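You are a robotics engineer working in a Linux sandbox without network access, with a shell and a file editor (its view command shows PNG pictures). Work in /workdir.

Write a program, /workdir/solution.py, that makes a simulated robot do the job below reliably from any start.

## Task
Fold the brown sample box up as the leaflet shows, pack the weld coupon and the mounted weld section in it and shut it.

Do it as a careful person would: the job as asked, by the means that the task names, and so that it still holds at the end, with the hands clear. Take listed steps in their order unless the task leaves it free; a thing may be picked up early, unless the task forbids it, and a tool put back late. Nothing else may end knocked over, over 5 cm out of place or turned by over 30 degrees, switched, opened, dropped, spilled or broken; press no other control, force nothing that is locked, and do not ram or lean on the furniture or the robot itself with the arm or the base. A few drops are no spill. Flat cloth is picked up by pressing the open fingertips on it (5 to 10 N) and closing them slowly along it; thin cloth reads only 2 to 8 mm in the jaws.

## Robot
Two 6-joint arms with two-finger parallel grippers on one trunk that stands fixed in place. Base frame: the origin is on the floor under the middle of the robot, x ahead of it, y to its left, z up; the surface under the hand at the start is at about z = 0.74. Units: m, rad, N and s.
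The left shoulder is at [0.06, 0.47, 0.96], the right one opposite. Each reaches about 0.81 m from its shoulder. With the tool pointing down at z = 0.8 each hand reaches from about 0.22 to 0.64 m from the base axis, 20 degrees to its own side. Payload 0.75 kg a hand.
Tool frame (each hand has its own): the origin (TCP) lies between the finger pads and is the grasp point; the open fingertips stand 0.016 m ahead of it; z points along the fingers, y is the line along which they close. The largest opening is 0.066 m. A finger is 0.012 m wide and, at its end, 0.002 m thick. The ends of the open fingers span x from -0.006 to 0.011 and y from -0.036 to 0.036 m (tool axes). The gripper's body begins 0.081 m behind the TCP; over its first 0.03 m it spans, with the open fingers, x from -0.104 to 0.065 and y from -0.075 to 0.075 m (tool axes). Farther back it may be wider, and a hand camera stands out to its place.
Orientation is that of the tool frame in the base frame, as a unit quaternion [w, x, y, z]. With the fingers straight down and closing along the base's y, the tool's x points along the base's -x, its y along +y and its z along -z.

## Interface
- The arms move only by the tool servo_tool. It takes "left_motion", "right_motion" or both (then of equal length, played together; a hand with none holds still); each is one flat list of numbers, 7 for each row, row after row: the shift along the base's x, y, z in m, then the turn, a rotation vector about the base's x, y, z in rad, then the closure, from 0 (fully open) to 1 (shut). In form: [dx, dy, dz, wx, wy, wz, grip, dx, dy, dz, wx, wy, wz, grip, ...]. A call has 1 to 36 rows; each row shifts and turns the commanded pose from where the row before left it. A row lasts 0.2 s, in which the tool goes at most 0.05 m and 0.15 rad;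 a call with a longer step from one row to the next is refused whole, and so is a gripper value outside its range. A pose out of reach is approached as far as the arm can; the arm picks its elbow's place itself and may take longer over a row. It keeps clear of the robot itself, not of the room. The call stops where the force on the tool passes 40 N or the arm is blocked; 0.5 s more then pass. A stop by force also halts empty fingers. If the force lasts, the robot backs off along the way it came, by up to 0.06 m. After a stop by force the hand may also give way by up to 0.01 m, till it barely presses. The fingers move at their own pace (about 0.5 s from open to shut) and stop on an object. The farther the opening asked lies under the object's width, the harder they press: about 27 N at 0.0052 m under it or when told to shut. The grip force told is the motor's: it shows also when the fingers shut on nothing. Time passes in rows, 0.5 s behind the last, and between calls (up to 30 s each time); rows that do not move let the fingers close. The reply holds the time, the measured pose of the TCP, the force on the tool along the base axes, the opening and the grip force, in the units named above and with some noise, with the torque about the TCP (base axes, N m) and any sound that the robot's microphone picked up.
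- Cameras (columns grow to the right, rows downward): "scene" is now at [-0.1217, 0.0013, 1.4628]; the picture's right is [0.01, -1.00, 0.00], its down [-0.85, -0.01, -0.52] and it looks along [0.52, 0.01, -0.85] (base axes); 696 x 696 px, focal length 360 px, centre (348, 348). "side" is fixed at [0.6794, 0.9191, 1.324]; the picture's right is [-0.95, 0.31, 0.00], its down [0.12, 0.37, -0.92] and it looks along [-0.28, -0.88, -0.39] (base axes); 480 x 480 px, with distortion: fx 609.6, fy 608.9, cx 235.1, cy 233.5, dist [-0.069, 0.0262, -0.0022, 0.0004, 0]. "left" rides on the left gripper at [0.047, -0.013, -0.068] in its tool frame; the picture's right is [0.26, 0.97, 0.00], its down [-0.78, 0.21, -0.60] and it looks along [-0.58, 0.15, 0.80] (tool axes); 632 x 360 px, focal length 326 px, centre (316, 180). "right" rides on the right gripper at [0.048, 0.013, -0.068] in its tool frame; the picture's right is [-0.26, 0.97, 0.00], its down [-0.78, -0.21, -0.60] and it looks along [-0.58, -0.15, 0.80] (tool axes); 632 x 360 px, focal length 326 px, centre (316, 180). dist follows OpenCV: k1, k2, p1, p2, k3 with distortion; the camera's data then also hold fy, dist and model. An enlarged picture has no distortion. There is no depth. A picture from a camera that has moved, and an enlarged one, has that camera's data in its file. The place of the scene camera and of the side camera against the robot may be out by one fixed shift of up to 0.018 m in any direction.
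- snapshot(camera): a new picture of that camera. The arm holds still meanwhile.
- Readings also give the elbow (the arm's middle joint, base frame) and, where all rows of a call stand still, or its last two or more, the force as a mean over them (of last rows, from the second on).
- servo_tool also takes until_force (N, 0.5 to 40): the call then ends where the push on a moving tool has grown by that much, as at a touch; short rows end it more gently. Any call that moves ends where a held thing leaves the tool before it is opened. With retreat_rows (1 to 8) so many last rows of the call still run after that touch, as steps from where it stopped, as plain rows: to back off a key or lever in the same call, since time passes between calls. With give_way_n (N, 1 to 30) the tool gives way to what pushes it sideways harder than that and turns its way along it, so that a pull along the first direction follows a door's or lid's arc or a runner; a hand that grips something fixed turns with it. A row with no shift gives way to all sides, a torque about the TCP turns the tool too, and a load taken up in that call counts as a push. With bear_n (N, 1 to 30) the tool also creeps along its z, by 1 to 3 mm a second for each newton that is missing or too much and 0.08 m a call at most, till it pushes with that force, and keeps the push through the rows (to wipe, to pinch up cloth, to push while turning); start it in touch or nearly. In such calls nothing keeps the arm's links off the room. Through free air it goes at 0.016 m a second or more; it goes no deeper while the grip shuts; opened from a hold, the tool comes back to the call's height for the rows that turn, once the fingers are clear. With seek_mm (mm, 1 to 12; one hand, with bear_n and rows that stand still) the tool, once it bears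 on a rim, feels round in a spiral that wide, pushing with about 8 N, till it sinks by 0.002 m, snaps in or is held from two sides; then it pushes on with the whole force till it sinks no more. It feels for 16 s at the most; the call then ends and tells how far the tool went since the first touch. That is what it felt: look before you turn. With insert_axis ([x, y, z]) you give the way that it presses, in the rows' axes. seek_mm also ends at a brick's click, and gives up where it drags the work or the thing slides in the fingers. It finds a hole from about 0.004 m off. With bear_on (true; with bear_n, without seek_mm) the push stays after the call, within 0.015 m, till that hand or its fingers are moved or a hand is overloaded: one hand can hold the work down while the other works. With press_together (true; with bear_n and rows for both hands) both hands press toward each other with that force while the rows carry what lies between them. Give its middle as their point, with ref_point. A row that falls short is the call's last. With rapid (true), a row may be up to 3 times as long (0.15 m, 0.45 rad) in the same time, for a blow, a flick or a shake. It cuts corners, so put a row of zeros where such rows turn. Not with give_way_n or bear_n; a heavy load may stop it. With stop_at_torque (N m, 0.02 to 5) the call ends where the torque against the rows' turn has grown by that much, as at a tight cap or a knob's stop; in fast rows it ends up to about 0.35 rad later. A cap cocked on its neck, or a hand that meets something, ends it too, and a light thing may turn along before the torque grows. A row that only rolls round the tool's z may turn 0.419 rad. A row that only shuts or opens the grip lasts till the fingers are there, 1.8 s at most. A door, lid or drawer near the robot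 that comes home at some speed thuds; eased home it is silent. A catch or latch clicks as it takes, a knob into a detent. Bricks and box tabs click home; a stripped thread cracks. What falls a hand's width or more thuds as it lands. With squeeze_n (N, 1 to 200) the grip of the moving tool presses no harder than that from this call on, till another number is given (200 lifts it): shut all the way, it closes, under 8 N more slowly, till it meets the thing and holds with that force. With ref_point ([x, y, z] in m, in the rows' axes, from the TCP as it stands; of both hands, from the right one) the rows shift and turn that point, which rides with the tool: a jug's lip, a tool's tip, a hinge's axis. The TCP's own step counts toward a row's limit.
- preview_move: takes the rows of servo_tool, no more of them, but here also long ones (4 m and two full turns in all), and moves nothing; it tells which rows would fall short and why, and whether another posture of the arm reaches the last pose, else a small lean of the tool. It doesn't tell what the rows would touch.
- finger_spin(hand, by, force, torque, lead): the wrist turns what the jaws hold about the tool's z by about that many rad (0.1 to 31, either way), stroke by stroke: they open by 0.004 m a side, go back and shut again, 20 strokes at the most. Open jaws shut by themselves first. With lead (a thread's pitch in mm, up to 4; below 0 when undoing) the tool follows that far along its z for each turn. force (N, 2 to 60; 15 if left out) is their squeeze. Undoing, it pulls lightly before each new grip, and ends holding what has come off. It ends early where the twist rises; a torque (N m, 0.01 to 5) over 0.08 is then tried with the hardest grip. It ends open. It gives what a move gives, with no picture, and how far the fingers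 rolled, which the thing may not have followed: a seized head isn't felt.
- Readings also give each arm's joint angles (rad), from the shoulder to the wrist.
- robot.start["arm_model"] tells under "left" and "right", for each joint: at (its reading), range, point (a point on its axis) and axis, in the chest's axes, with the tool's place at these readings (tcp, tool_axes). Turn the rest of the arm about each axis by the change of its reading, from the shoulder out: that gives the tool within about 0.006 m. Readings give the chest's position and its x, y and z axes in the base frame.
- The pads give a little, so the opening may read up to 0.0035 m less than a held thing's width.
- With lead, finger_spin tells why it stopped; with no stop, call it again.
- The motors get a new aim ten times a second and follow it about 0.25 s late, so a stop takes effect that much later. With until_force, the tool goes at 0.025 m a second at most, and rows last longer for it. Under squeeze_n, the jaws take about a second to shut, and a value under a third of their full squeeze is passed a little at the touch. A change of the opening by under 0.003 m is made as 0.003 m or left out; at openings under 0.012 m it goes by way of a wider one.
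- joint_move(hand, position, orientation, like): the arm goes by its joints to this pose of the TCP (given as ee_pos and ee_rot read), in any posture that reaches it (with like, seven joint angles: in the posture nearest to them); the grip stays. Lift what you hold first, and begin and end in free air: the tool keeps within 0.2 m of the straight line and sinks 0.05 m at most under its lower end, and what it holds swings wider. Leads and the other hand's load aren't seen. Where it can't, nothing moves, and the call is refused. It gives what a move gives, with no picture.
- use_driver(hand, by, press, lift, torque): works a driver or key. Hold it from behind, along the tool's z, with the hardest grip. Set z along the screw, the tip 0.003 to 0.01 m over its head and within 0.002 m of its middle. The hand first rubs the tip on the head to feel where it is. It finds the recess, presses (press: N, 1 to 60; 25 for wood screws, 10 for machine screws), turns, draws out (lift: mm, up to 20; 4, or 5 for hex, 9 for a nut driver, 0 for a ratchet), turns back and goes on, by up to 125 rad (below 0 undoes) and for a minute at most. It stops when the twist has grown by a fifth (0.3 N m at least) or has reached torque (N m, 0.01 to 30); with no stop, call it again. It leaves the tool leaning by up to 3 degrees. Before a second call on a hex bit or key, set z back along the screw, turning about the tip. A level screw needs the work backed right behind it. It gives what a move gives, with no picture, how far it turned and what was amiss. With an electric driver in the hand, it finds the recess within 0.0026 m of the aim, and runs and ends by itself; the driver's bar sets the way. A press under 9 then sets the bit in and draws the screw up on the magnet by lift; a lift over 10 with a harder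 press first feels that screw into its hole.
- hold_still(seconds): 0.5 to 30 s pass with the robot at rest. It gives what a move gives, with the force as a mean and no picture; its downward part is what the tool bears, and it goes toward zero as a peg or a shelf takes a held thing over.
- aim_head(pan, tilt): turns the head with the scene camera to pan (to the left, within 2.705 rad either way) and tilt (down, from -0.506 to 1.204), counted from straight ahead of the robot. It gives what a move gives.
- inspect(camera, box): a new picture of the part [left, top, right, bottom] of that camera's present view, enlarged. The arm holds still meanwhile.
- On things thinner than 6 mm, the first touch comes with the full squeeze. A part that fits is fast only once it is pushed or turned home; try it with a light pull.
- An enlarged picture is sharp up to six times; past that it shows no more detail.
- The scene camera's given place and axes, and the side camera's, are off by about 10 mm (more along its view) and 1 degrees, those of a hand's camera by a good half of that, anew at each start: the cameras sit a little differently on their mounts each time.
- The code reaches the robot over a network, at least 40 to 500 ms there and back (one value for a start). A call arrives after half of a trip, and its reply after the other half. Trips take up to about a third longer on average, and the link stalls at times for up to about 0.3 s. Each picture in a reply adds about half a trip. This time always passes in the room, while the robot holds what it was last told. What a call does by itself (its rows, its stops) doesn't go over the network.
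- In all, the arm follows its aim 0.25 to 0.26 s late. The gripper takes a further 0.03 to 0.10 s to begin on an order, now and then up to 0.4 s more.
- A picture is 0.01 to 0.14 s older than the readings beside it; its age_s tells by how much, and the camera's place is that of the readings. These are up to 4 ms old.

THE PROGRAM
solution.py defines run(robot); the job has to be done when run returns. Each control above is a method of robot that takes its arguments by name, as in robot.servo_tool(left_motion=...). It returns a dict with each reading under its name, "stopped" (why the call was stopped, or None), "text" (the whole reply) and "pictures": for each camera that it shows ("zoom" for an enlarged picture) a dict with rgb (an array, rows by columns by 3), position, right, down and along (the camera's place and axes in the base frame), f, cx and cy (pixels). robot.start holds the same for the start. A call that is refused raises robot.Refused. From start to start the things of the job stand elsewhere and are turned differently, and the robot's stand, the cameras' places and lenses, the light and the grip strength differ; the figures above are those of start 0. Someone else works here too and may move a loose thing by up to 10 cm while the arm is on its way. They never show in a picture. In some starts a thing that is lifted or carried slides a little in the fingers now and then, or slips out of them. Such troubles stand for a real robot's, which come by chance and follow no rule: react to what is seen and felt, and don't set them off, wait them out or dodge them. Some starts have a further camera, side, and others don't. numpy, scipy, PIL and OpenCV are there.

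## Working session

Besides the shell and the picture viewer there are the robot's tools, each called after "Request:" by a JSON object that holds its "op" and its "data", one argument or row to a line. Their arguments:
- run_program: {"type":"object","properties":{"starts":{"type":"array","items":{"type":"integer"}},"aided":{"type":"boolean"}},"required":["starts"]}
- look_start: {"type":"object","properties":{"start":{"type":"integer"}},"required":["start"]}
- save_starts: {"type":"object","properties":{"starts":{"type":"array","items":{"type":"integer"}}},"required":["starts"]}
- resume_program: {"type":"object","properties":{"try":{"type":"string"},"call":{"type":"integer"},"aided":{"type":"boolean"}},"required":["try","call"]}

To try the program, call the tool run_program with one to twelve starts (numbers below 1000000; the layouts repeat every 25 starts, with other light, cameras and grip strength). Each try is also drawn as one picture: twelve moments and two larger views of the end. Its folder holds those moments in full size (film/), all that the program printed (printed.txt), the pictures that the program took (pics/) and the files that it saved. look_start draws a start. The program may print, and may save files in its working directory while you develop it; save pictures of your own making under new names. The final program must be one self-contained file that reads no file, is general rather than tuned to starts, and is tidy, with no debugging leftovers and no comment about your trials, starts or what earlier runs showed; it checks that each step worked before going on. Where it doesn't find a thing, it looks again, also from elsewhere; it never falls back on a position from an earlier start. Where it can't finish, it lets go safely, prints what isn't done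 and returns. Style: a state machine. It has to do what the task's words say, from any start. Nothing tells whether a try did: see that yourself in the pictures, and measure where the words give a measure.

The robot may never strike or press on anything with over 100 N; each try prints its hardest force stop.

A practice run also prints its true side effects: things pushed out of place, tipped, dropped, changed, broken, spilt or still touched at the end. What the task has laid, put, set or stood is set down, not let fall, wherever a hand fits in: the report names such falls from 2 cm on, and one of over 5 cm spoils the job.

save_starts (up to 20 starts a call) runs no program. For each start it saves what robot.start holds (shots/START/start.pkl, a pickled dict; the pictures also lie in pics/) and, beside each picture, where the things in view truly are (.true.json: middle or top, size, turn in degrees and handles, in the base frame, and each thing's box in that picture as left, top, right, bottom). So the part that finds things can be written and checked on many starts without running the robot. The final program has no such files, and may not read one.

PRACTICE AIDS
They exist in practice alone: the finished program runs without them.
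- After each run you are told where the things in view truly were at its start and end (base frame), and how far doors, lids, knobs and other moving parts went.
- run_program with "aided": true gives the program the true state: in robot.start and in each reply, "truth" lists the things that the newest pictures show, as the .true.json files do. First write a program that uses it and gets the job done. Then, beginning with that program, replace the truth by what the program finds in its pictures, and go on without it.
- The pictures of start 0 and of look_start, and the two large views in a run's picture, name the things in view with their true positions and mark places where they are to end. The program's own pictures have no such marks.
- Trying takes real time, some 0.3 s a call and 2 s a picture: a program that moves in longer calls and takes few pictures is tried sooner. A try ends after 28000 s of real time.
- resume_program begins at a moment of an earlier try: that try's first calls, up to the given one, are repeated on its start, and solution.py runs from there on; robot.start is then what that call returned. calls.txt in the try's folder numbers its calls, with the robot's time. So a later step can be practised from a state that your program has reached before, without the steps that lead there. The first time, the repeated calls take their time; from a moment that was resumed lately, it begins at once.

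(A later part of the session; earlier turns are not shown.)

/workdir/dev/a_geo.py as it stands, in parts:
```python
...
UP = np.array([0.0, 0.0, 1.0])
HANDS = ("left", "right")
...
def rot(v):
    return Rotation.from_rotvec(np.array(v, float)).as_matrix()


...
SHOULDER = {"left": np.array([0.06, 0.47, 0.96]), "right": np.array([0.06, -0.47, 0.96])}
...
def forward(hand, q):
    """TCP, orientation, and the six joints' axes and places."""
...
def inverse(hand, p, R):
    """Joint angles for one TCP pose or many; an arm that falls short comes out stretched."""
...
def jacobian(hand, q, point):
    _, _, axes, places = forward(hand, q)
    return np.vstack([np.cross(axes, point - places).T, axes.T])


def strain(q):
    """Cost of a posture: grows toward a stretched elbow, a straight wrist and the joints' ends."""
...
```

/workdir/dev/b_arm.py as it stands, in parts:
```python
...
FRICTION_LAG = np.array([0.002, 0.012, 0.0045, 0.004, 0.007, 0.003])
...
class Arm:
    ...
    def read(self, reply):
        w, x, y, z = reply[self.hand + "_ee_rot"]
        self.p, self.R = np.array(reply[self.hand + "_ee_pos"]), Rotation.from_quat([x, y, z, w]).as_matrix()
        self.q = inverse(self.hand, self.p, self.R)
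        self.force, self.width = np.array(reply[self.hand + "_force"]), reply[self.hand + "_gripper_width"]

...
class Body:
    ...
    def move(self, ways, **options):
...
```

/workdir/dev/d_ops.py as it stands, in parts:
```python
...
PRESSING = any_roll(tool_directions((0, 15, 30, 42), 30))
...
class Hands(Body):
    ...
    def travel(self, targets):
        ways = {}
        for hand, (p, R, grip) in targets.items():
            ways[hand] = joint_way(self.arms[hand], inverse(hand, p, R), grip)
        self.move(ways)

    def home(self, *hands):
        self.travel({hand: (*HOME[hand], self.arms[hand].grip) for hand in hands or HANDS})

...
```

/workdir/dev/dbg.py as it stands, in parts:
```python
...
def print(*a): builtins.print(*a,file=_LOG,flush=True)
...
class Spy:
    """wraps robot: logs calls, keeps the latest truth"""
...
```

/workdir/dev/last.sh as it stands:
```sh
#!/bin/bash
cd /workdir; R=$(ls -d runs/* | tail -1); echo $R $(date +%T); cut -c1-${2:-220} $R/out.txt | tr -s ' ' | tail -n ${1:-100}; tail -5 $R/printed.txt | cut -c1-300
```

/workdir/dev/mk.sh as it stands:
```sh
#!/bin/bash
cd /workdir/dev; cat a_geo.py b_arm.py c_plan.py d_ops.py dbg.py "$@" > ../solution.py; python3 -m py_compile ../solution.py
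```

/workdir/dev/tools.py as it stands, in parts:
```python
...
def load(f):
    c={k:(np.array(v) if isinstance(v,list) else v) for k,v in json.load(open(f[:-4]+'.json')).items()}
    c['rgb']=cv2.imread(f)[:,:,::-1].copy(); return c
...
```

Request:
{"op": "run_program", "data": {
  "starts": [10],
  "aided": true
}}

```text
start 10: the program crashed; ended at 96 s after 49 calls; force stops 1, the hardest at 40 N; side effects: sample box lid is still touched; picture: runs/015_start10/film.png
truly, at the start (base frame, m): brown sample box middle [0.433, -0.084, 0.741], turned 180.0 degrees; weld coupon middle [0.434, 0.28, 0.749], turned 43.0 degrees; brown sample box inside top [0.433, -0.085, 0.743], turned 180.0 degrees; mounted weld section middle [0.581, 0.296, 0.749], turned -99.0 degrees; brown sample box right side middle [0.317, -0.084, 0.741], turned to 0.0 degrees (shut 90.0, open 0.0); brown sample box right back ear middle [0.318, -0.189, 0.741], turned to 0.0 degrees (shut 90.0, open 0.0); brown sample box right front ear middle [0.318, 0.024, 0.741], turned to -0.0 degrees (shut 90.0, open 0.0); brown sample box back wall middle [0.433, -0.19, 0.741], turned to -0.0 degrees (shut 90.0, open 0.0); brown sample box front wall middle [0.433, 0.022, 0.741], turned to -0.0 degrees (shut 90.0, open 0.0); brown sample box wall top middle [0.433, 0.049, 0.741], turned to -0.0 degrees (shut 90.0, open 0.0); brown sample box inner wall middle [0.433, 0.076, 0.741], turned to 0.0 degrees (shut 90.0, open 0.0); brown sample box right lid wing middle [0.328, -0.293, 0.741], turned to 0.0 degrees (shut 90.0, open 0.0); brown sample box left side middle [0.549, -0.084, 0.741], turned to 0.0 degrees (shut 90.0, open 0.0); brown sample box lid middle [0.433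, -0.29, 0.741], turned to 0.0 degrees (shut 90.0, open 0.0); brown sample box left back ear middle [0.549, -0.189, 0.741], turned to 0.0 degrees (shut 90.0, open 0.0); brown sample box left front ear middle [0.549, 0.024, 0.741], turned to -0.0 degrees (shut 90.0, open 0.0)
truly, at the end (base frame, m): brown sample box middle [0.463, -0.005, 0.742], turned 158.0 degrees; weld coupon middle [0.434, 0.28, 0.749], turned 43.0 degrees; brown sample box inside top [0.462, -0.006, 0.743], turned 158.0 degrees; mounted weld section middle [0.581, 0.296, 0.749], turned -99.0 degrees; brown sample box right side middle [0.355, 0.038, 0.742], turned to 0.1 degrees (shut 90.0, open 0.0); brown sample box lid middle [0.386, -0.196, 0.741], turned to 0.0 degrees (shut 90.0, open 0.0); brown sample box back wall middle [0.423, -0.103, 0.741], turned to -0.0 degrees (shut 90.0, open 0.0); brown sample box right front ear middle [0.395, 0.138, 0.742], turned to 0.1 degrees (shut 90.0, open 0.0); brown sample box right lid wing middle [0.287, -0.16, 0.742], turned to 0.2 degrees (shut 90.0, open 0.0); brown sample box right back ear middle [0.316, -0.06, 0.742], turned to 0.0 degrees (shut 90.0, open 0.0); brown sample box left lid wing middle [0.483, -0.238, 0.742], turned to 0.2 degrees (shut 90.0, open 0.0); brown sample box left back ear middle [0.531, -0.145, 0.742], turned to 0.2 degrees (shut 90.0, open 0.0); brown sample box lid flap middle [0.35, -0.285, 0.742], turned to 0.3 degrees (shut 90.0, open 0.0); brown sample box front wall middle [0.502, 0.093, 0.742], turned to 0.0 degrees (shut 90.0, open 0.0); brown sample box wall top middle [0.512, 0.119, 0.742], turned to 0.0 degrees (shut 90.0, open 0.0); brown sample box inner wall middle [0.522, 0.144, 0.742], turned to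 -0.0 degrees (shut 90.0, open 0.0)
truly, parts that move: brown sample box right side turns from 90 (shut) to 0 (open) degrees: 0 at the start, 0 to 0.1 on the way, 0.1 at the end; brown sample box right back ear turns from 90 (shut) to 0 (open) degrees: 0 at the start, 0 to 0 on the way, 0 at the end; brown sample box right front ear turns from 90 (shut) to 0 (open) degrees: -0 at the start, -0 to 0.1 on the way, 0.1 at the end; brown sample box back wall turns from 90 (shut) to 0 (open) degrees: -0 at the start, -0.1 to -0 on the way, -0 at the end; brown sample box front wall turns from 90 (shut) to 0 (open) degrees: -0 at the start, -0 to -0 on the way, 0 at the end; brown sample box wall top turns from 90 (shut) to 0 (open) degrees: -0 at the start, -0 to -0 on the way, 0 at the end; brown sample box inner wall turns from 90 (shut) to 0 (open) degrees: 0 at the start, 0 to 0 on the way, -0 at the end; brown sample box right lid wing turns from 90 (shut) to 0 (open) degrees: 0 at the start, 0 to 0.2 on the way, 0.2 at the end
Traceback (most recent call last):
  File "solution.py", line 676, in run
    fold_side(b,box,'right side'); box=look(b)
    ~~~~~~~~~^^^^^^^^^^^^^^^^^^^^
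  File "solution.py", line 659, in fold_side
    b.hover(w); S.tag='under'; b.move({w.hand:[dict(to=w.path[0]+UP*.02),dict(to=w.path[0],step=.01)]}); b.settle(w.hand,tries=1); b.move({w.hand:[dict(to=w.path[1],step=0.008)]}); b.settle(w.hand,tries=1)
                                                                                                                                   ~~~~~~^^^^^^^^^^^^^^^^^^^^^^^^^^^^^^^^^^^^^^^^^^
  File "solution.py", line 342, in move
    raise Trouble(reply["stopped"])
<run_path>.Trouble: stopped in row 4 (left hand): the force on the tool passed its limit at 40 N (the readings are from after the stop); the commanded pose is now the measured one
```

```bash
/workdir/dev/last.sh 140 170
```

```text
runs/015_start10 22:02:11
1 l[268 421 279] e[1 0 5] F[3 0 2] | r[267 -420 282] e[0 1 8] F[4 1 2] box=(433,-84,180.0,0) 
 look 
drag left dir-90 tilt15 q[-53 56 58 -11 54 -47] cost0.05 right dir0 tilt0 q[19 36 98 0 46 19] cost0.00
3 l[43 -56 103] e[3 -1 -10] F[5 -7 -1] | r[-35 240 112] e[5 0 -1] F[5 2 1] 
4 l[44 -58 3] e[4 -3 -8] F[0 1 2] | r[-36 241 12] e[4 1 2] F[-1 0 2] 
5 l[44 -58 3] e[4 -3 -8] F[2 -3 0] | r[-36 242 7] e[4 2 -4] F[5 2 1] 
6 l[43 -56 2] e[3 -1 0] F[4 -7 5] | r[-36 242 3] e[4 2 1] F[7 3 12] box=(434,-84,-180.0,0) 
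7 l[42 -55 1] e[2 0 3] F[5 -7 8] | r[-36 242 3] e[4 2 4] F[10 4 19] 
8 l[42 -55 1] e[2 0 0] F[1 -2 8] | r[-37 242 3] e[3 2 0] F[6 3 18] 
9 l[32 -79 2] e[4 2 0] F[-5 9 3] | r[-14 226 3] e[0 2 0] F[-6 0 2] box=(437,-67,175.0,0) 
10 l[17 -104 2] e[3 1 0] F[-4 7 3] | r[8 205 4] e[-1 3 1] F[-5 -1 2] box=(444,-49,170.0,0) 
11 l[2 -129 2] e[3 1 0] F[-4 6 2] | r[32 178 4] e[0 2 1] F[-5 -1 1] box=(450,-30,164.0,0) 
12 l[-14 -151 2] e[2 1 1] F[-4 7 1] | r[54 149 3] e[0 2 1] F[-5 -1 1] box=(456,-12,158.0,0) 
13 l[-9 -158 12] e[5 -7 -10] F[-4 3 -4] | r[61 151 25] e[7 3 2] F[-2 -1 -3] box=(455,-10,158.0,0) 
14 l[-11 -157 120] e[2 -6 -10] F[-3 3 -3] | r[58 150 131] e[5 1 1] F[0 0 -4] 
15 l[167 -505 279] e[2 -1 5] F[-4 1 2] | r[167 335 282] e[1 -1 8] F[-3 -2 1] 
 look 
scoop right dir75 tilt50 q[5 27 143 101 47 -72] cost0.01 left dir-60 tilt15 q[-47 56 59 -4 51 -43] cost0.05
17 r[2 323 116] e[2 1 4] F[-1 1 2] | l[5 -30 104] e[5 0 -9] F[7 -4 0] 
18 hold l[5 -31 4] e[5 -1 -7] F[0 1 2] 
19 hold l[4 -30 6] e[4 0 -5] F[8 -3 2] 
20 hold l[3 -30 2] e[3 0 1] F[7 -3 6] box=(457,-11,158.0,0) 
21 hold l[2 -29 2] e[2 1 4] F[9 -4 9] box=(458,-12,158.0,0) 
22 hold l[1 -29 2] e[1 1 0] F[-2 1 18] box=(458,-13,158.0,0) 
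23 touch r[5 333 14] e[5 1 5] F[2 1 3] 
24 touch r[0 331 11] e[0 -1 2] F[2 2 3] 
25 touch r[0 332 3] e[0 0 3] F[4 8 14] 
26 slide r[0 332 3] e[0 2 0] F[5 8 13] 
27 slide r[0 332 3] e[0 2 0] F[5 11 15] 
28 slide r[0 332 3] e[0 2 0] F[3 11 15] 
29 lift r[-2 327 16] e[-2 -5 4] F[-3 -1 -5] 
30 lift r[-2 325 40] e[-2 -5 4] F[-3 -1 -5] 
31 lift r[0 317 63] e[0 -4 3] F[1 0 -3] 
32 lift r[0 307 85] e[0 -4 2] F[0 0 -4] 
33 lift r[-1 296 105] e[0 -2 1] F[0 0 -4] 
34 lift r[0 283 124] e[1 -3 -1] F[-1 0 -2] 
35 lift r[0 268 141] e[0 -2 -2] F[0 0 -3] 
36 down r[-1 301 73] e[0 -3 1] F[-1 -1 2] 
37 down r[1 330 80] e[1 -1 7] F[-3 -2 -3] 
38 down l[8 -32 10] e[7 -4 -13] F[-7 2 -2] box=(456,-10,158.0,0) 
39 down l[6 -32 115] e[5 -4 -15] F[0 0 -3] | r[2 332 135] e[3 1 5] F[0 -1 -4] 
40 down l[337 -329 278] e[2 0 4] F[-3 0 1] | r[3 479 280] e[1 1 6] F[-1 0 -2] 
 look 
 left dir-75 tilt50 q[-49 36 117 -133 28 23] cost0.67
 left dir-75 tilt50 q[-44 35 120 -129 30 24] cost0.84
 left dir-15 tilt35 q[-65 35 105 61 30 -7] cost1.00
 left dir-45 tilt35 q[-64 36 104 58 13 -3] cost3.66
 left dir0 tilt42 q[-73 42 94 60 48 -9] cost3.87
 right dir0 tilt35 q[73 59 55 -39 61 19] cost1.02
right side left dir-75 tilt50 q[-44 35 120 -129 30 24] cost0.84 right dir90 tilt30 q[32 35 108 54 32 -73] cost0.20 3.219192288100885
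42 down r[2 153 112] e[2 3 -1] F[3 4 1] 
43 rock r[3 153 8] e[3 3 5] F[4 7 14] box=(457,-9,158.0,0) 
44 rock r[0 149 8] e[0 -1 4] F[4 8 19] box=(461,-6,158.0,0) 
 look box=(462,-6,158.0,0)
46 rock l[155 -33 110] e[4 -3 -5] F[3 -2 2] box=(462,-5,158.0,0) 
47 under l[156 -32 5] e[5 -2 0] F[7 -4 10] 
48 under l[153 -30 6] e[2 0 0] F[12 -7 13] 
49 under l[143 -27 6] e[13 3 0] F[-2 0 1] box=(463,-5,158.0,0) ['stopped in row 4 (left hand): the force on the tool passed its limit at 40 N (the readings are from after
    b.hover(w); S.tag='under'; b.move({w.hand:[dict(to=w.path[0]+UP*.02),dict(to=w.path[0],step=.01)]}); b.settle(w.hand,tries=1); b.move({w.hand:[dict(to=w.path[1],step=0.008)]}); b.settle(w.hand,tries=1)
                                                                                                                                   ~~~~~~^^^^^^^^^^^^^^^^^^^^^^^^^^^^^^^^^^^^^^^^^^
  File "solution.py", line 342, in move
    raise Trouble(reply["stopped"])
<run_path>.Trouble: stopped in row 4 (left hand): the force on the tool passed its limit at 40 N (the readings are from after the stop); the commanded pose is now the measured one
```

```bash
cd /workdir/dev && cat > e8.py <<'E'

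def run(robot):
    S=Spy(robot); S.quiet=True; b=Hands(S); b.home(); rng=np.random.default_rng(1); D=[]
    FRICTION_LAG[:]=0
    for i in range(16):
        T={}
        for h,s in (('left',1),('right',-1)):
            while 1:
                p=np.array([rng.uniform(.3,.5),s*rng.uniform(.06,.4),rng.uniform(.88,.98)]); R=PRESSING[rng.integers(len(PRESSING))]
                q=inverse(h,p,R)
                if strain(q)<1 and s*(p-R[:,2]*.15)[1]>.12 and (p-R[:,2]*.2)[0]<.56: break
            T[h]=(p,R,1.)
        b.travel(T); q0={h:inverse(h,*T[h][:2]) for h in HANDS}; sg=rng.choice([-1,1],6)
        for k in (1,-1):
            ways={}
            for h in HANDS:
                A=b.arms[h]; ways[h]=[dict(to=p+R@A.point,R=R,rows=2) for f in (-1,0) for p,R,_,_ in [forward(h,q0[h]+sg*k*f*0.04)]]+[dict(rows=2)]
            b.move(ways)
            for h in HANDS:
                A=b.arms[h]; j=np.array(S.last[h+'_joint angles']); s=-1 if h=='left' else 1
                D.append((h,inverse(h,*A.command),A.q,sg*k,j[[0,1,3,4,5,6]]*[s,1,1,s,1,s],A.force,np.array(S.last[h+'_moment'])))
    pickle.dump(D,open('D.pkl','wb'))
E
./mk.sh e8.py; python3 fake.py | tail -3
```

```text
(no output)
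```

Request:
{"op": "run_program", "data": {
  "starts": [10,3,31]
}}

```text
start 10: the program ran to its end; ended at 213 s after 57 calls; force stops 0; side effects: none; picture: runs/016_start10/film.png
truly, at the start (base frame, m): brown sample box middle [0.433, -0.084, 0.741], turned 180.0 degrees; weld coupon middle [0.434, 0.28, 0.749], turned 43.0 degrees; brown sample box inside top [0.433, -0.085, 0.743], turned 180.0 degrees; mounted weld section middle [0.581, 0.296, 0.749], turned -99.0 degrees; brown sample box right side middle [0.317, -0.084, 0.741], turned to 0.0 degrees (shut 90.0, open 0.0); brown sample box right back ear middle [0.318, -0.189, 0.741], turned to 0.0 degrees (shut 90.0, open 0.0); brown sample box right front ear middle [0.318, 0.024, 0.741], turned to -0.0 degrees (shut 90.0, open 0.0); brown sample box back wall middle [0.433, -0.19, 0.741], turned to -0.0 degrees (shut 90.0, open 0.0); brown sample box front wall middle [0.433, 0.022, 0.741], turned to -0.0 degrees (shut 90.0, open 0.0); brown sample box wall top middle [0.433, 0.049, 0.741], turned to -0.0 degrees (shut 90.0, open 0.0); brown sample box inner wall middle [0.433, 0.076, 0.741], turned to 0.0 degrees (shut 90.0, open 0.0); brown sample box right lid wing middle [0.328, -0.293, 0.741], turned to 0.0 degrees (shut 90.0, open 0.0); brown sample box left side middle [0.549, -0.084, 0.741], turned to 0.0 degrees (shut 90.0, open 0.0); brown sample box lid middle [0.433, -0.29, 0.741], turned to 0.0 degrees (shut 90.0, open 0.0); brown sample box left back ear middle [0.549, -0.189, 0.741], turned to 0.0 degrees (shut 90.0, open 0.0); brown sample box left front ear middle [0.549, 0.024, 0.741], turned to -0.0 degrees (shut 90.0, open 0.0)
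truly, at the end (base frame, m): brown sample box middle [0.433, -0.084, 0.741], turned 180.0 degrees; weld coupon middle [0.434, 0.28, 0.749], turned 43.0 degrees; brown sample box inside top [0.433, -0.085, 0.743], turned 180.0 degrees; mounted weld section middle [0.581, 0.296, 0.749], turned -99.0 degrees; brown sample box right lid wing middle [0.328, -0.293, 0.741], turned to 0.0 degrees (shut 90.0, open 0.0); brown sample box right back ear middle [0.318, -0.189, 0.741], turned to 0.0 degrees (shut 90.0, open 0.0); brown sample box lid middle [0.433, -0.29, 0.741], turned to 0.0 degrees (shut 90.0, open 0.0); brown sample box back wall middle [0.433, -0.19, 0.741], turned to -0.0 degrees (shut 90.0, open 0.0); brown sample box inner wall middle [0.433, 0.076, 0.741], turned to 0.0 degrees (shut 90.0, open 0.0); brown sample box wall top middle [0.433, 0.049, 0.741], turned to -0.0 degrees (shut 90.0, open 0.0); brown sample box lid flap middle [0.433, -0.386, 0.741], turned to 0.0 degrees (shut 90.0, open 0.0); brown sample box right side middle [0.317, -0.084, 0.741], turned to 0.0 degrees (shut 90.0, open 0.0); brown sample box right front ear middle [0.318, 0.024, 0.741], turned to -0.0 degrees (shut 90.0, open 0.0); brown sample box front wall middle [0.433, 0.022, 0.741], turned to -0.0 degrees (shut 90.0, open 0.0); brown sample box left lid wing middle [0.539, -0.293, 0.741], turned to 0.0 degrees (shut 90.0, open 0.0); brown sample box left back ear middle [0.549, -0.189, 0.741], turned to 0.0 degrees (shut 90.0, open 0.0)
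truly, parts that move: brown sample box right side turns from 90 (shut) to 0 (open) degrees: 0 at the start, 0 to 0 on the way, 0 at the end; brown sample box right back ear turns from 90 (shut) to 0 (open) degrees: 0 at the start, 0 to 0 on the way, 0 at the end; brown sample box right front ear turns from 90 (shut) to 0 (open) degrees: -0 at the start, -0 to -0 on the way, -0 at the end; brown sample box back wall turns from 90 (shut) to 0 (open) degrees: -0 at the start, -0 to -0 on the way, -0 at the end; brown sample box front wall turns from 90 (shut) to 0 (open) degrees: -0 at the start, -0 to -0 on the way, -0 at the end; brown sample box wall top turns from 90 (shut) to 0 (open) degrees: -0 at the start, -0 to -0 on the way, -0 at the end; brown sample box inner wall turns from 90 (shut) to 0 (open) degrees: 0 at the start, 0 to 0 on the way, 0 at the end; brown sample box right lid wing turns from 90 (shut) to 0 (open) degrees: 0 at the start, 0 to 0 on the way, 0 at the end

start 3: the program ran to its end; ended at 212 s after 57 calls; force stops 0; side effects: none; picture: runs/016_start3/film.png
truly, at the start (base frame, m): brown sample box middle [0.443, -0.053, 0.741], turned 155.0 degrees; weld coupon middle [0.413, 0.255, 0.749], turned -85.0 degrees; brown sample box inside top [0.442, -0.054, 0.743], turned 155.0 degrees; mounted weld section middle [0.446, 0.36, 0.749], turned 32.0 degrees; brown sample box right side middle [0.339, -0.003, 0.741], turned to 0.0 degrees (shut 90.0, open 0.0); brown sample box right back ear middle [0.294, -0.098, 0.741], turned to 0.0 degrees (shut 90.0, open 0.0); brown sample box right front ear middle [0.385, 0.094, 0.741], turned to -0.0 degrees (shut 90.0, open 0.0); brown sample box inner wall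 middle [0.512, 0.092, 0.741], turned to 0.0 degrees (shut 90.0, open 0.0); brown sample box back wall middle [0.398, -0.148, 0.741], turned to -0.0 degrees (shut 90.0, open 0.0); brown sample box right lid wing middle [0.258, -0.196, 0.741], turned to 0.0 degrees (shut 90.0, open 0.0); brown sample box wall top middle [0.5, 0.068, 0.741], turned to -0.0 degrees (shut 90.0, open 0.0); brown sample box lid middle [0.354, -0.239, 0.741], turned to 0.0 degrees (shut 90.0, open 0.0); brown sample box front wall middle [0.489, 0.043, 0.741], turned to -0.0 degrees (shut 90.0, open 0.0); brown sample box left side middle [0.548, -0.102, 0.741], turned to 0.0 degrees (shut 90.0, open 0.0); brown sample box left back ear middle [0.502, -0.197, 0.741], turned to 0.0 degrees (shut 90.0, open 0.0); brown sample box lid flap middle [0.313, -0.325, 0.741], turned to 0.0 degrees (shut 90.0, open 0.0)
truly, at the end (base frame, m): brown sample box middle [0.443, -0.053, 0.741], turned 155.0 degrees; weld coupon middle [0.413, 0.255, 0.749], turned -85.0 degrees; brown sample box inside top [0.442, -0.054, 0.743], turned 155.0 degrees; mounted weld section middle [0.446, 0.36, 0.749], turned 32.0 degrees; brown sample box lid middle [0.354, -0.239, 0.741], turned to 0.0 degrees (shut 90.0, open 0.0); brown sample box lid flap middle [0.313, -0.325, 0.741], turned to 0.0 degrees (shut 90.0, open 0.0); brown sample box right front ear middle [0.385, 0.094, 0.741], turned to -0.0 degrees (shut 90.0, open 0.0); brown sample box left lid wing middle [0.448, -0.287, 0.741], turned to 0.0 degrees (shut 90.0, open 0.0); brown sample box right lid wing middle [0.258, -0.196, 0.741], turned to 0.0 degrees (shut 90.0, open 0.0); brown sample box back wall middle [0.398, -0.148, 0.741], turned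 to -0.0 degrees (shut 90.0, open 0.0); brown sample box inner wall middle [0.512, 0.092, 0.741], turned to 0.0 degrees (shut 90.0, open 0.0); brown sample box left back ear middle [0.502, -0.197, 0.741], turned to 0.0 degrees (shut 90.0, open 0.0); brown sample box right back ear middle [0.294, -0.098, 0.741], turned to 0.0 degrees (shut 90.0, open 0.0); brown sample box wall top middle [0.5, 0.068, 0.741], turned to -0.0 degrees (shut 90.0, open 0.0); brown sample box front wall middle [0.489, 0.043, 0.741], turned to -0.0 degrees (shut 90.0, open 0.0); brown sample box right side middle [0.339, -0.003, 0.741], turned to 0.0 degrees (shut 90.0, open 0.0)
truly, parts that move: brown sample box right side turns from 90 (shut) to 0 (open) degrees: 0 at the start, 0 to 0 on the way, 0 at the end; brown sample box right back ear turns from 90 (shut) to 0 (open) degrees: 0 at the start, 0 to 0 on the way, 0 at the end; brown sample box right front ear turns from 90 (shut) to 0 (open) degrees: -0 at the start, -0 to -0 on the way, -0 at the end; brown sample box inner wall turns from 90 (shut) to 0 (open) degrees: 0 at the start, 0 to 0 on the way, 0 at the end; brown sample box back wall turns from 90 (shut) to 0 (open) degrees: -0 at the start, -0 to -0 on the way, -0 at the end; brown sample box right lid wing turns from 90 (shut) to 0 (open) degrees: 0 at the start, 0 to 0 on the way, 0 at the end; brown sample box wall top turns from 90 (shut) to 0 (open) degrees: -0 at the start, -0 to -0 on the way, -0 at the end; brown sample box lid turns from 90 (shut) to 0 (open) degrees: 0 at the start, 0 to 0 on the way, 0 at the end

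start 31: the program ran to its end; ended at 209 s after 57 calls; force stops 0; side effects: none; picture: runs/016_start31/film.png
truly, at the start (base frame, m): brown sample box middle [0.427, -0.057, 0.741], turned -154.0 degrees; weld coupon middle [0.644, 0.204, 0.749], turned -98.0 degrees; brown sample box inside top [0.428, -0.059, 0.743], turned -154.0 degrees; mounted weld section middle [0.487, 0.238, 0.749], turned 114.0 degrees; brown sample box right side middle [0.323, -0.108, 0.741], turned to 0.0 degrees (shut 90.0, open 0.0); brown sample box right front ear middle [0.276, -0.011, 0.741], turned to -0.0 degrees (shut 90.0, open 0.0); window case middle [0.345, 0.898, 0.766], turned -6.0 degrees; brown sample box front wall middle [0.381, 0.038, 0.741], turned to -0.0 degrees (shut 90.0, open 0.0); brown sample box right back ear middle [0.369, -0.202, 0.741], turned to 0.0 degrees (shut 90.0, open 0.0); lens brush middle [0.432, 0.895, 0.786], turned -90.0 degrees; brown sample box wall top middle [0.369, 0.063, 0.741], turned to -0.0 degrees (shut 90.0, open 0.0); brown sample box back wall middle [0.473, -0.152, 0.741], turned to -0.0 degrees (shut 90.0, open 0.0); brown sample box inner wall middle [0.357, 0.087, 0.741], turned to 0.0 degrees (shut 90.0, open 0.0); brown sample box left side middle [0.531, -0.007, 0.741], turned to 0.0 degrees (shut 90.0, open 0.0); window case middle [0.36, 0.97, 0.766], turned -98.0 degrees; brown sample box left front ear middle [0.484, 0.09, 0.741], turned to -0.0 degrees (shut 90.0, open 0.0)
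truly, at the end (base frame, m): brown sample box middle [0.427, -0.057, 0.741], turned -154.0 degrees; weld coupon middle [0.644, 0.204, 0.749], turned -98.0 degrees; brown sample box inside top [0.428, -0.059, 0.743], turned -154.0 degrees; mounted weld section middle [0.487, 0.238, 0.749], turned 114.0 degrees; brown sample box right back ear middle [0.369, -0.202, 0.741], turned to 0.0 degrees (shut 90.0, open 0.0); brown sample box right lid wing middle [0.423, -0.292, 0.741], turned to 0.0 degrees (shut 90.0, open 0.0); brown sample box inner wall middle [0.357, 0.087, 0.741], turned to 0.0 degrees (shut 90.0, open 0.0); brown sample box wall top middle [0.369, 0.063, 0.741], turned to -0.0 degrees (shut 90.0, open 0.0); brown sample box left front ear middle [0.484, 0.09, 0.741], turned to -0.0 degrees (shut 90.0, open 0.0); brown sample box right side middle [0.323, -0.108, 0.741], turned to 0.0 degrees (shut 90.0, open 0.0); brown sample box front wall middle [0.381, 0.038, 0.741], turned to -0.0 degrees (shut 90.0, open 0.0); brown sample box back wall middle [0.473, -0.152, 0.741], turned to -0.0 degrees (shut 90.0, open 0.0); brown sample box lid middle [0.517, -0.243, 0.741], turned to 0.0 degrees (shut 90.0, open 0.0); brown sample box lid flap middle [0.559, -0.329, 0.741], turned to 0.0 degrees (shut 90.0, open 0.0); brown sample box right front ear middle [0.276, -0.011, 0.741], turned to -0.0 degrees (shut 90.0, open 0.0); brown sample box left side middle [0.531, -0.007, 0.741], turned to 0.0 degrees (shut 90.0, open 0.0)
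truly, parts that move: brown sample box right side turns from 90 (shut) to 0 (open) degrees: 0 at the start, 0 to 0 on the way, 0 at the end; brown sample box right front ear turns from 90 (shut) to 0 (open) degrees: -0 at the start, -0 to -0 on the way, -0 at the end; brown sample box front wall turns from 90 (shut) to 0 (open) degrees: -0 at the start, -0 to -0 on the way, -0 at the end; brown sample box right back ear turns from 90 (shut) to 0 (open) degrees: 0 at the start, 0 to 0 on the way, 0 at the end; brown sample box wall top turns from 90 (shut) to 0 (open) degrees: -0 at the start, -0 to -0 on the way, -0 at the end; brown sample box back wall turns from 90 (shut) to 0 (open) degrees: -0 at the start, -0 to -0 on the way, -0 at the end; brown sample box inner wall turns from 90 (shut) to 0 (open) degrees: 0 at the start, 0 to 0 on the way, 0 at the end; brown sample box left side turns from 90 (shut) to 0 (open) degrees: 0 at the start, 0 to 0 on the way, 0 at the end
```

```bash
cd /workdir/dev && cat > /tmp/t.py <<'E'
exec(open('/workdir/dev/a_geo.py').read()); import pickle
np.set_printoptions(precision=2,suppress=True,linewidth=200)
def grav(h,q):
    p,R,ax,pl=forward(h,q); el,w=pl[2],pl[3]
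    pts=[((SHOULDER[h]+el)/2+(el-SHOULDER[h])*.2,0.9,1),((el+w)/2,1.2,2),(w+R[:,2]*.09,0.9,5)]
    t=np.zeros(6)
    for c,m,last in pts:
        for j in range(last+1): t[j]+=ax[j]@np.cross(c-pl[j],-UP*9.81*m)
    return t
for run in ('10','3','31'):
  D=pickle.load(open(f'/workdir/runs/016_start{run}/D.pkl','rb'))
  for h in HANDS:
    d=[x for x in D if x[0]==h]; E=np.array([x[4]-x[1] for x in d])*1000; S=np.array([x[3] for x in d]); G=np.array([grav(h,x[1]) for x in d])
    Tq=np.array([jacobian(h,x[2],forward(h,x[2])[0]).T@np.r_[x[5],x[6]] for x in d])
    print(run,h)
    for j in range(6):
        A=np.c_[np.ones(len(d)),G[:,j],S[:,j],S[:,j]*abs(G[:,j])]; c=np.linalg.lstsq(A,E[:,j],rcond=None)[0]
        k=np.linalg.lstsq(np.c_[np.ones(len(d)),G[:,j],E[:,j]/1000],Tq[:,j],rcond=None)[0]
        print('  j',j,c,'res %.2f'%np.std(E[:,j]-A@c),'G',G[:,j].min().round(1),G[:,j].max().round(1),' tq',k)
E
python3 /tmp/t.py
```

```text
10 left
  j 0 [ 1.23  0.   -1.25  0.  ] res 6.15 G 0.0 0.0  tq [ 0.08  0.   -4.79]
  j 1 [ 0.04  1.09 -4.07 -0.97] res 7.43 G 4.6 10.1  tq [ 0.09 -0.01 35.91]
  j 2 [11.12 -4.1   1.73 -1.95] res 10.70 G 3.0 4.4  tq [ 0.2   0.   33.68]
  j 3 [ 3.51 48.13 -1.   -5.62] res 21.42 G -0.4 0.5  tq [0.04 0.05 0.02]
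  j 4 [20.47 27.4  -1.6  -1.19] res 15.85 G -0.5 0.4  tq [-0.21  0.04  3.8 ]
  j 5 [-5.86  0.   -2.44 -0.  ] res 25.95 G -0.0 0.0  tq [-0.   -0.    0.06]
10 right
  j 0 [ 0.88  0.   -1.81  0.  ] res 7.65 G 0.0 0.0  tq [-0.06  0.   11.66]
  j 1 [-21.27   3.98  -4.71  -0.99] res 12.58 G 3.0 10.9  tq [ 0.67 -0.1  26.58]
  j 2 [ 88.65 -27.28   6.93  -3.42] res 14.47 G 3.3 4.5  tq [-2.07  0.64 26.84]
  j 3 [ 0.61 58.9  -1.22 -7.61] res 18.68 G -0.5 0.4  tq [-0.01 -0.    0.04]
  j 4 [34.82 36.61 -4.28  3.09] res 19.21 G -0.5 0.4  tq [-0.02  0.18 -2.85]
  j 5 [ 3.83 -0.   -1.53 -0.  ] res 28.82 G -0.0 0.0  tq [-0.   -0.   -0.03]
3 left
  j 0 [ 2.79  0.   -1.25  0.  ] res 6.86 G 0.0 0.0  tq [-0.02  0.   -5.59]
  j 1 [ 9.65  0.31 -5.45 -0.85] res 7.57 G 4.6 10.1  tq [ 0.09 -0.03 32.94]
  j 2 [-13.25   0.23  -9.14   1.02] res 12.67 G 3.0 4.4  tq [-0.31  0.15 17.52]
  j 3 [ 2.16 46.65 -4.15  5.57] res 23.35 G -0.4 0.5  tq [-0.    0.16  0.51]
  j 4 [24.64 27.21 -0.5  -6.86] res 18.94 G -0.5 0.4  tq [-0.09  0.19  0.79]
  j 5 [-3.27 -0.   -0.97 -0.  ] res 27.97 G -0.0 0.0  tq [-0.   -0.    0.04]
3 right
  j 0 [ 1.03  0.   -1.09  0.  ] res 8.34 G 0.0 0.0  tq [-0.03  0.    3.67]
  j 1 [-28.61   4.58  -4.62  -0.98] res 13.11 G 3.0 10.9  tq [ 0.96 -0.12 24.61]
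  j 2 [119.97 -34.94 -14.78   2.1 ] res 15.54 G 3.3 4.5  tq [-1.48  0.46 17.94]
  j 3 [-1.04 58.43 -3.7   2.89] res 22.15 G -0.5 0.4  tq [ 0.03  0.07 -0.06]
  j 4 [38.88 41.5  -2.52  0.36] res 21.70 G -0.5 0.4  tq [-0.18 -0.05  2.96]
  j 5 [ 3.71  0.   -2.59 -0.  ] res 30.19 G -0.0 0.0  tq [-0.01 -0.    0.27]
31 left
  j 0 [ 5.08  0.   -2.22  0.  ] res 6.43 G 0.0 0.0  tq [ 0.02  0.   -0.97]
  j 1 [ 3.55  0.85 -8.21 -0.4 ] res 8.99 G 4.6 10.1  tq [ 0.55 -0.09 37.75]
  j 2 [ -1.37  -0.57 -14.8    2.09] res 12.69 G 3.0 4.4  tq [-0.21  0.07 15.74]
  j 3 [-1.4  13.82 -2.41 -2.15] res 20.22 G -0.4 0.5  tq [ 0.01  0.09 -0.96]
  j 4 [17.85 22.97 -2.6   2.44] res 18.13 G -0.5 0.4  tq [-0.19  0.08  6.08]
  j 5 [ 4.33 -0.   -2.13 -0.  ] res 19.66 G -0.0 0.0  tq [-0.  -0.   0.1]
31 right
  j 0 [ 1.03  0.   -0.97  0.  ] res 8.30 G 0.0 0.0  tq [-0.01  0.   -0.69]
  j 1 [-24.01   4.58  -4.67  -0.94] res 13.66 G 3.0 10.9  tq [ 0.9  -0.12 24.6 ]
  j 2 [ 92.54 -29.33  -2.34  -1.18] res 16.88 G 3.3 4.5  tq [-3.11  0.95 26.5 ]
  j 3 [-0.41 59.53 -0.89 -3.73] res 21.50 G -0.5 0.4  tq [-0.01  0.02  0.95]
  j 4 [38.52 36.16 -3.72  5.57] res 21.32 G -0.5 0.4  tq [-0.03  0.32 -1.42]
  j 5 [ 3.17  0.   -1.44 -0.  ] res 32.03 G -0.0 0.0  tq [-0.    0.    0.03]
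```

```bash
cd /workdir/dev && cat >> /tmp/t.py <<'E'
from scipy.optimize import least_squares
print('----')
for run in ('10','3','31'):
  D=pickle.load(open(f'/workdir/runs/016_start{run}/D.pkl','rb'))
  for h in HANDS:
    d=[x for x in D if x[0]==h]; S=np.array([x[3] for x in d]); G=np.array([grav(h,x[1]) for x in d]); Q=np.array([x[4] for x in d])
    P=np.array([forward(h,x[1])[0] for x in d]); R=np.array([forward(h,x[1])[1] for x in d])
    def res(x,show=False):
        E=(Q-inverse(h,P+x[:3]/1000,R@rot(x[3:6]/1000)))*1000; out=[]
        for j in range(6):
            A=np.c_[G[:,j],S[:,j],S[:,j]*abs(G[:,j])*(j==1)]; c=np.linalg.lstsq(A,E[:,j],rcond=None)[0]; out.append(E[:,j]-A@c)
            if show: print('  j',j,c,'res %.2f'%np.std(out[-1]))
        return np.concatenate(out)
    r=least_squares(res,np.zeros(6),loss='soft_l1',diff_step=None,x_scale=1); print(run,h,r.x); res(r.x,True)
E
python3 /tmp/t.py | sed -n '/----/,$p'
```

```text
----
10 left [  0.6   -0.29   5.96   7.92 -16.1   -1.  ]
  j 0 [ 0.   -1.25  0.  ] res 1.73
  j 1 [ 1.94 -4.07 -0.97] res 1.64
  j 2 [ 2.13 -5.88  0.  ] res 2.21
  j 3 [11.72 -2.22  0.  ] res 4.44
  j 4 [ 6.38 -1.91  0.  ] res 2.88
  j 5 [ 0.   -2.44  0.  ] res 5.00
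10 right [  1.18   0.64   9.   -16.96 -10.78   0.61]
  j 0 [ 0.   -1.81  0.  ] res 1.79
  j 1 [ 1.93 -4.71 -0.99] res 2.26
  j 2 [ 2.04 -6.53  0.  ] res 3.11
  j 3 [13.88 -2.97  0.  ] res 2.69
  j 4 [ 5.91 -3.56  0.  ] res 2.79
  j 5 [ 0.   -1.53  0.  ] res 3.76
3 left [  1.93  -0.4    6.25   6.08 -19.46   0.25]
  j 0 [ 0.   -1.25  0.  ] res 1.94
  j 1 [ 1.97 -5.45 -0.85] res 2.13
  j 2 [ 1.72 -5.16  0.  ] res 3.86
  j 3 [ 9.31 -2.94  0.  ] res 3.83
  j 4 [ 1.99 -2.28  0.  ] res 3.54
  j 5 [ 0.   -0.97  0.  ] res 4.89
3 right [  0.2   -0.29  10.2  -21.49  -8.72   0.77]
  j 0 [ 0.   -1.09  0.  ] res 2.21
  j 1 [ 2.27 -4.62 -0.98] res 2.93
  j 2 [ 1.51 -6.53  0.  ] res 3.23
  j 3 [ 8.41 -3.03  0.  ] res 2.76
  j 4 [ 1.79 -2.44  0.  ] res 3.05
  j 5 [-0.   -2.59  0.  ] res 3.44
31 left [  1.56   0.98   5.37 -14.64 -11.97  -2.19]
  j 0 [ 0.   -2.22  0.  ] res 2.13
  j 1 [ 2.07 -8.21 -0.4 ] res 2.88
  j 2 [ 1.75 -6.63  0.  ] res 4.88
  j 3 [10.54 -2.88  0.  ] res 2.94
  j 4 [ 4.23 -1.97  0.  ] res 3.50
  j 5 [ 0.   -2.12  0.  ] res 4.72
31 right [  0.97   0.79   9.76 -20.03 -11.03  -1.38]
  j 0 [ 0.   -0.97  0.  ] res 2.31
  j 1 [ 2.28 -4.67 -0.94] res 2.63
  j 2 [ 1.43 -7.    0.  ] res 3.69
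  j 3 [10.14 -1.75  0.  ] res 2.73
  j 4 [ 0.68 -2.44  0.  ] res 2.90
  j 5 [ 0.   -1.44  0.  ] res 3.76
```

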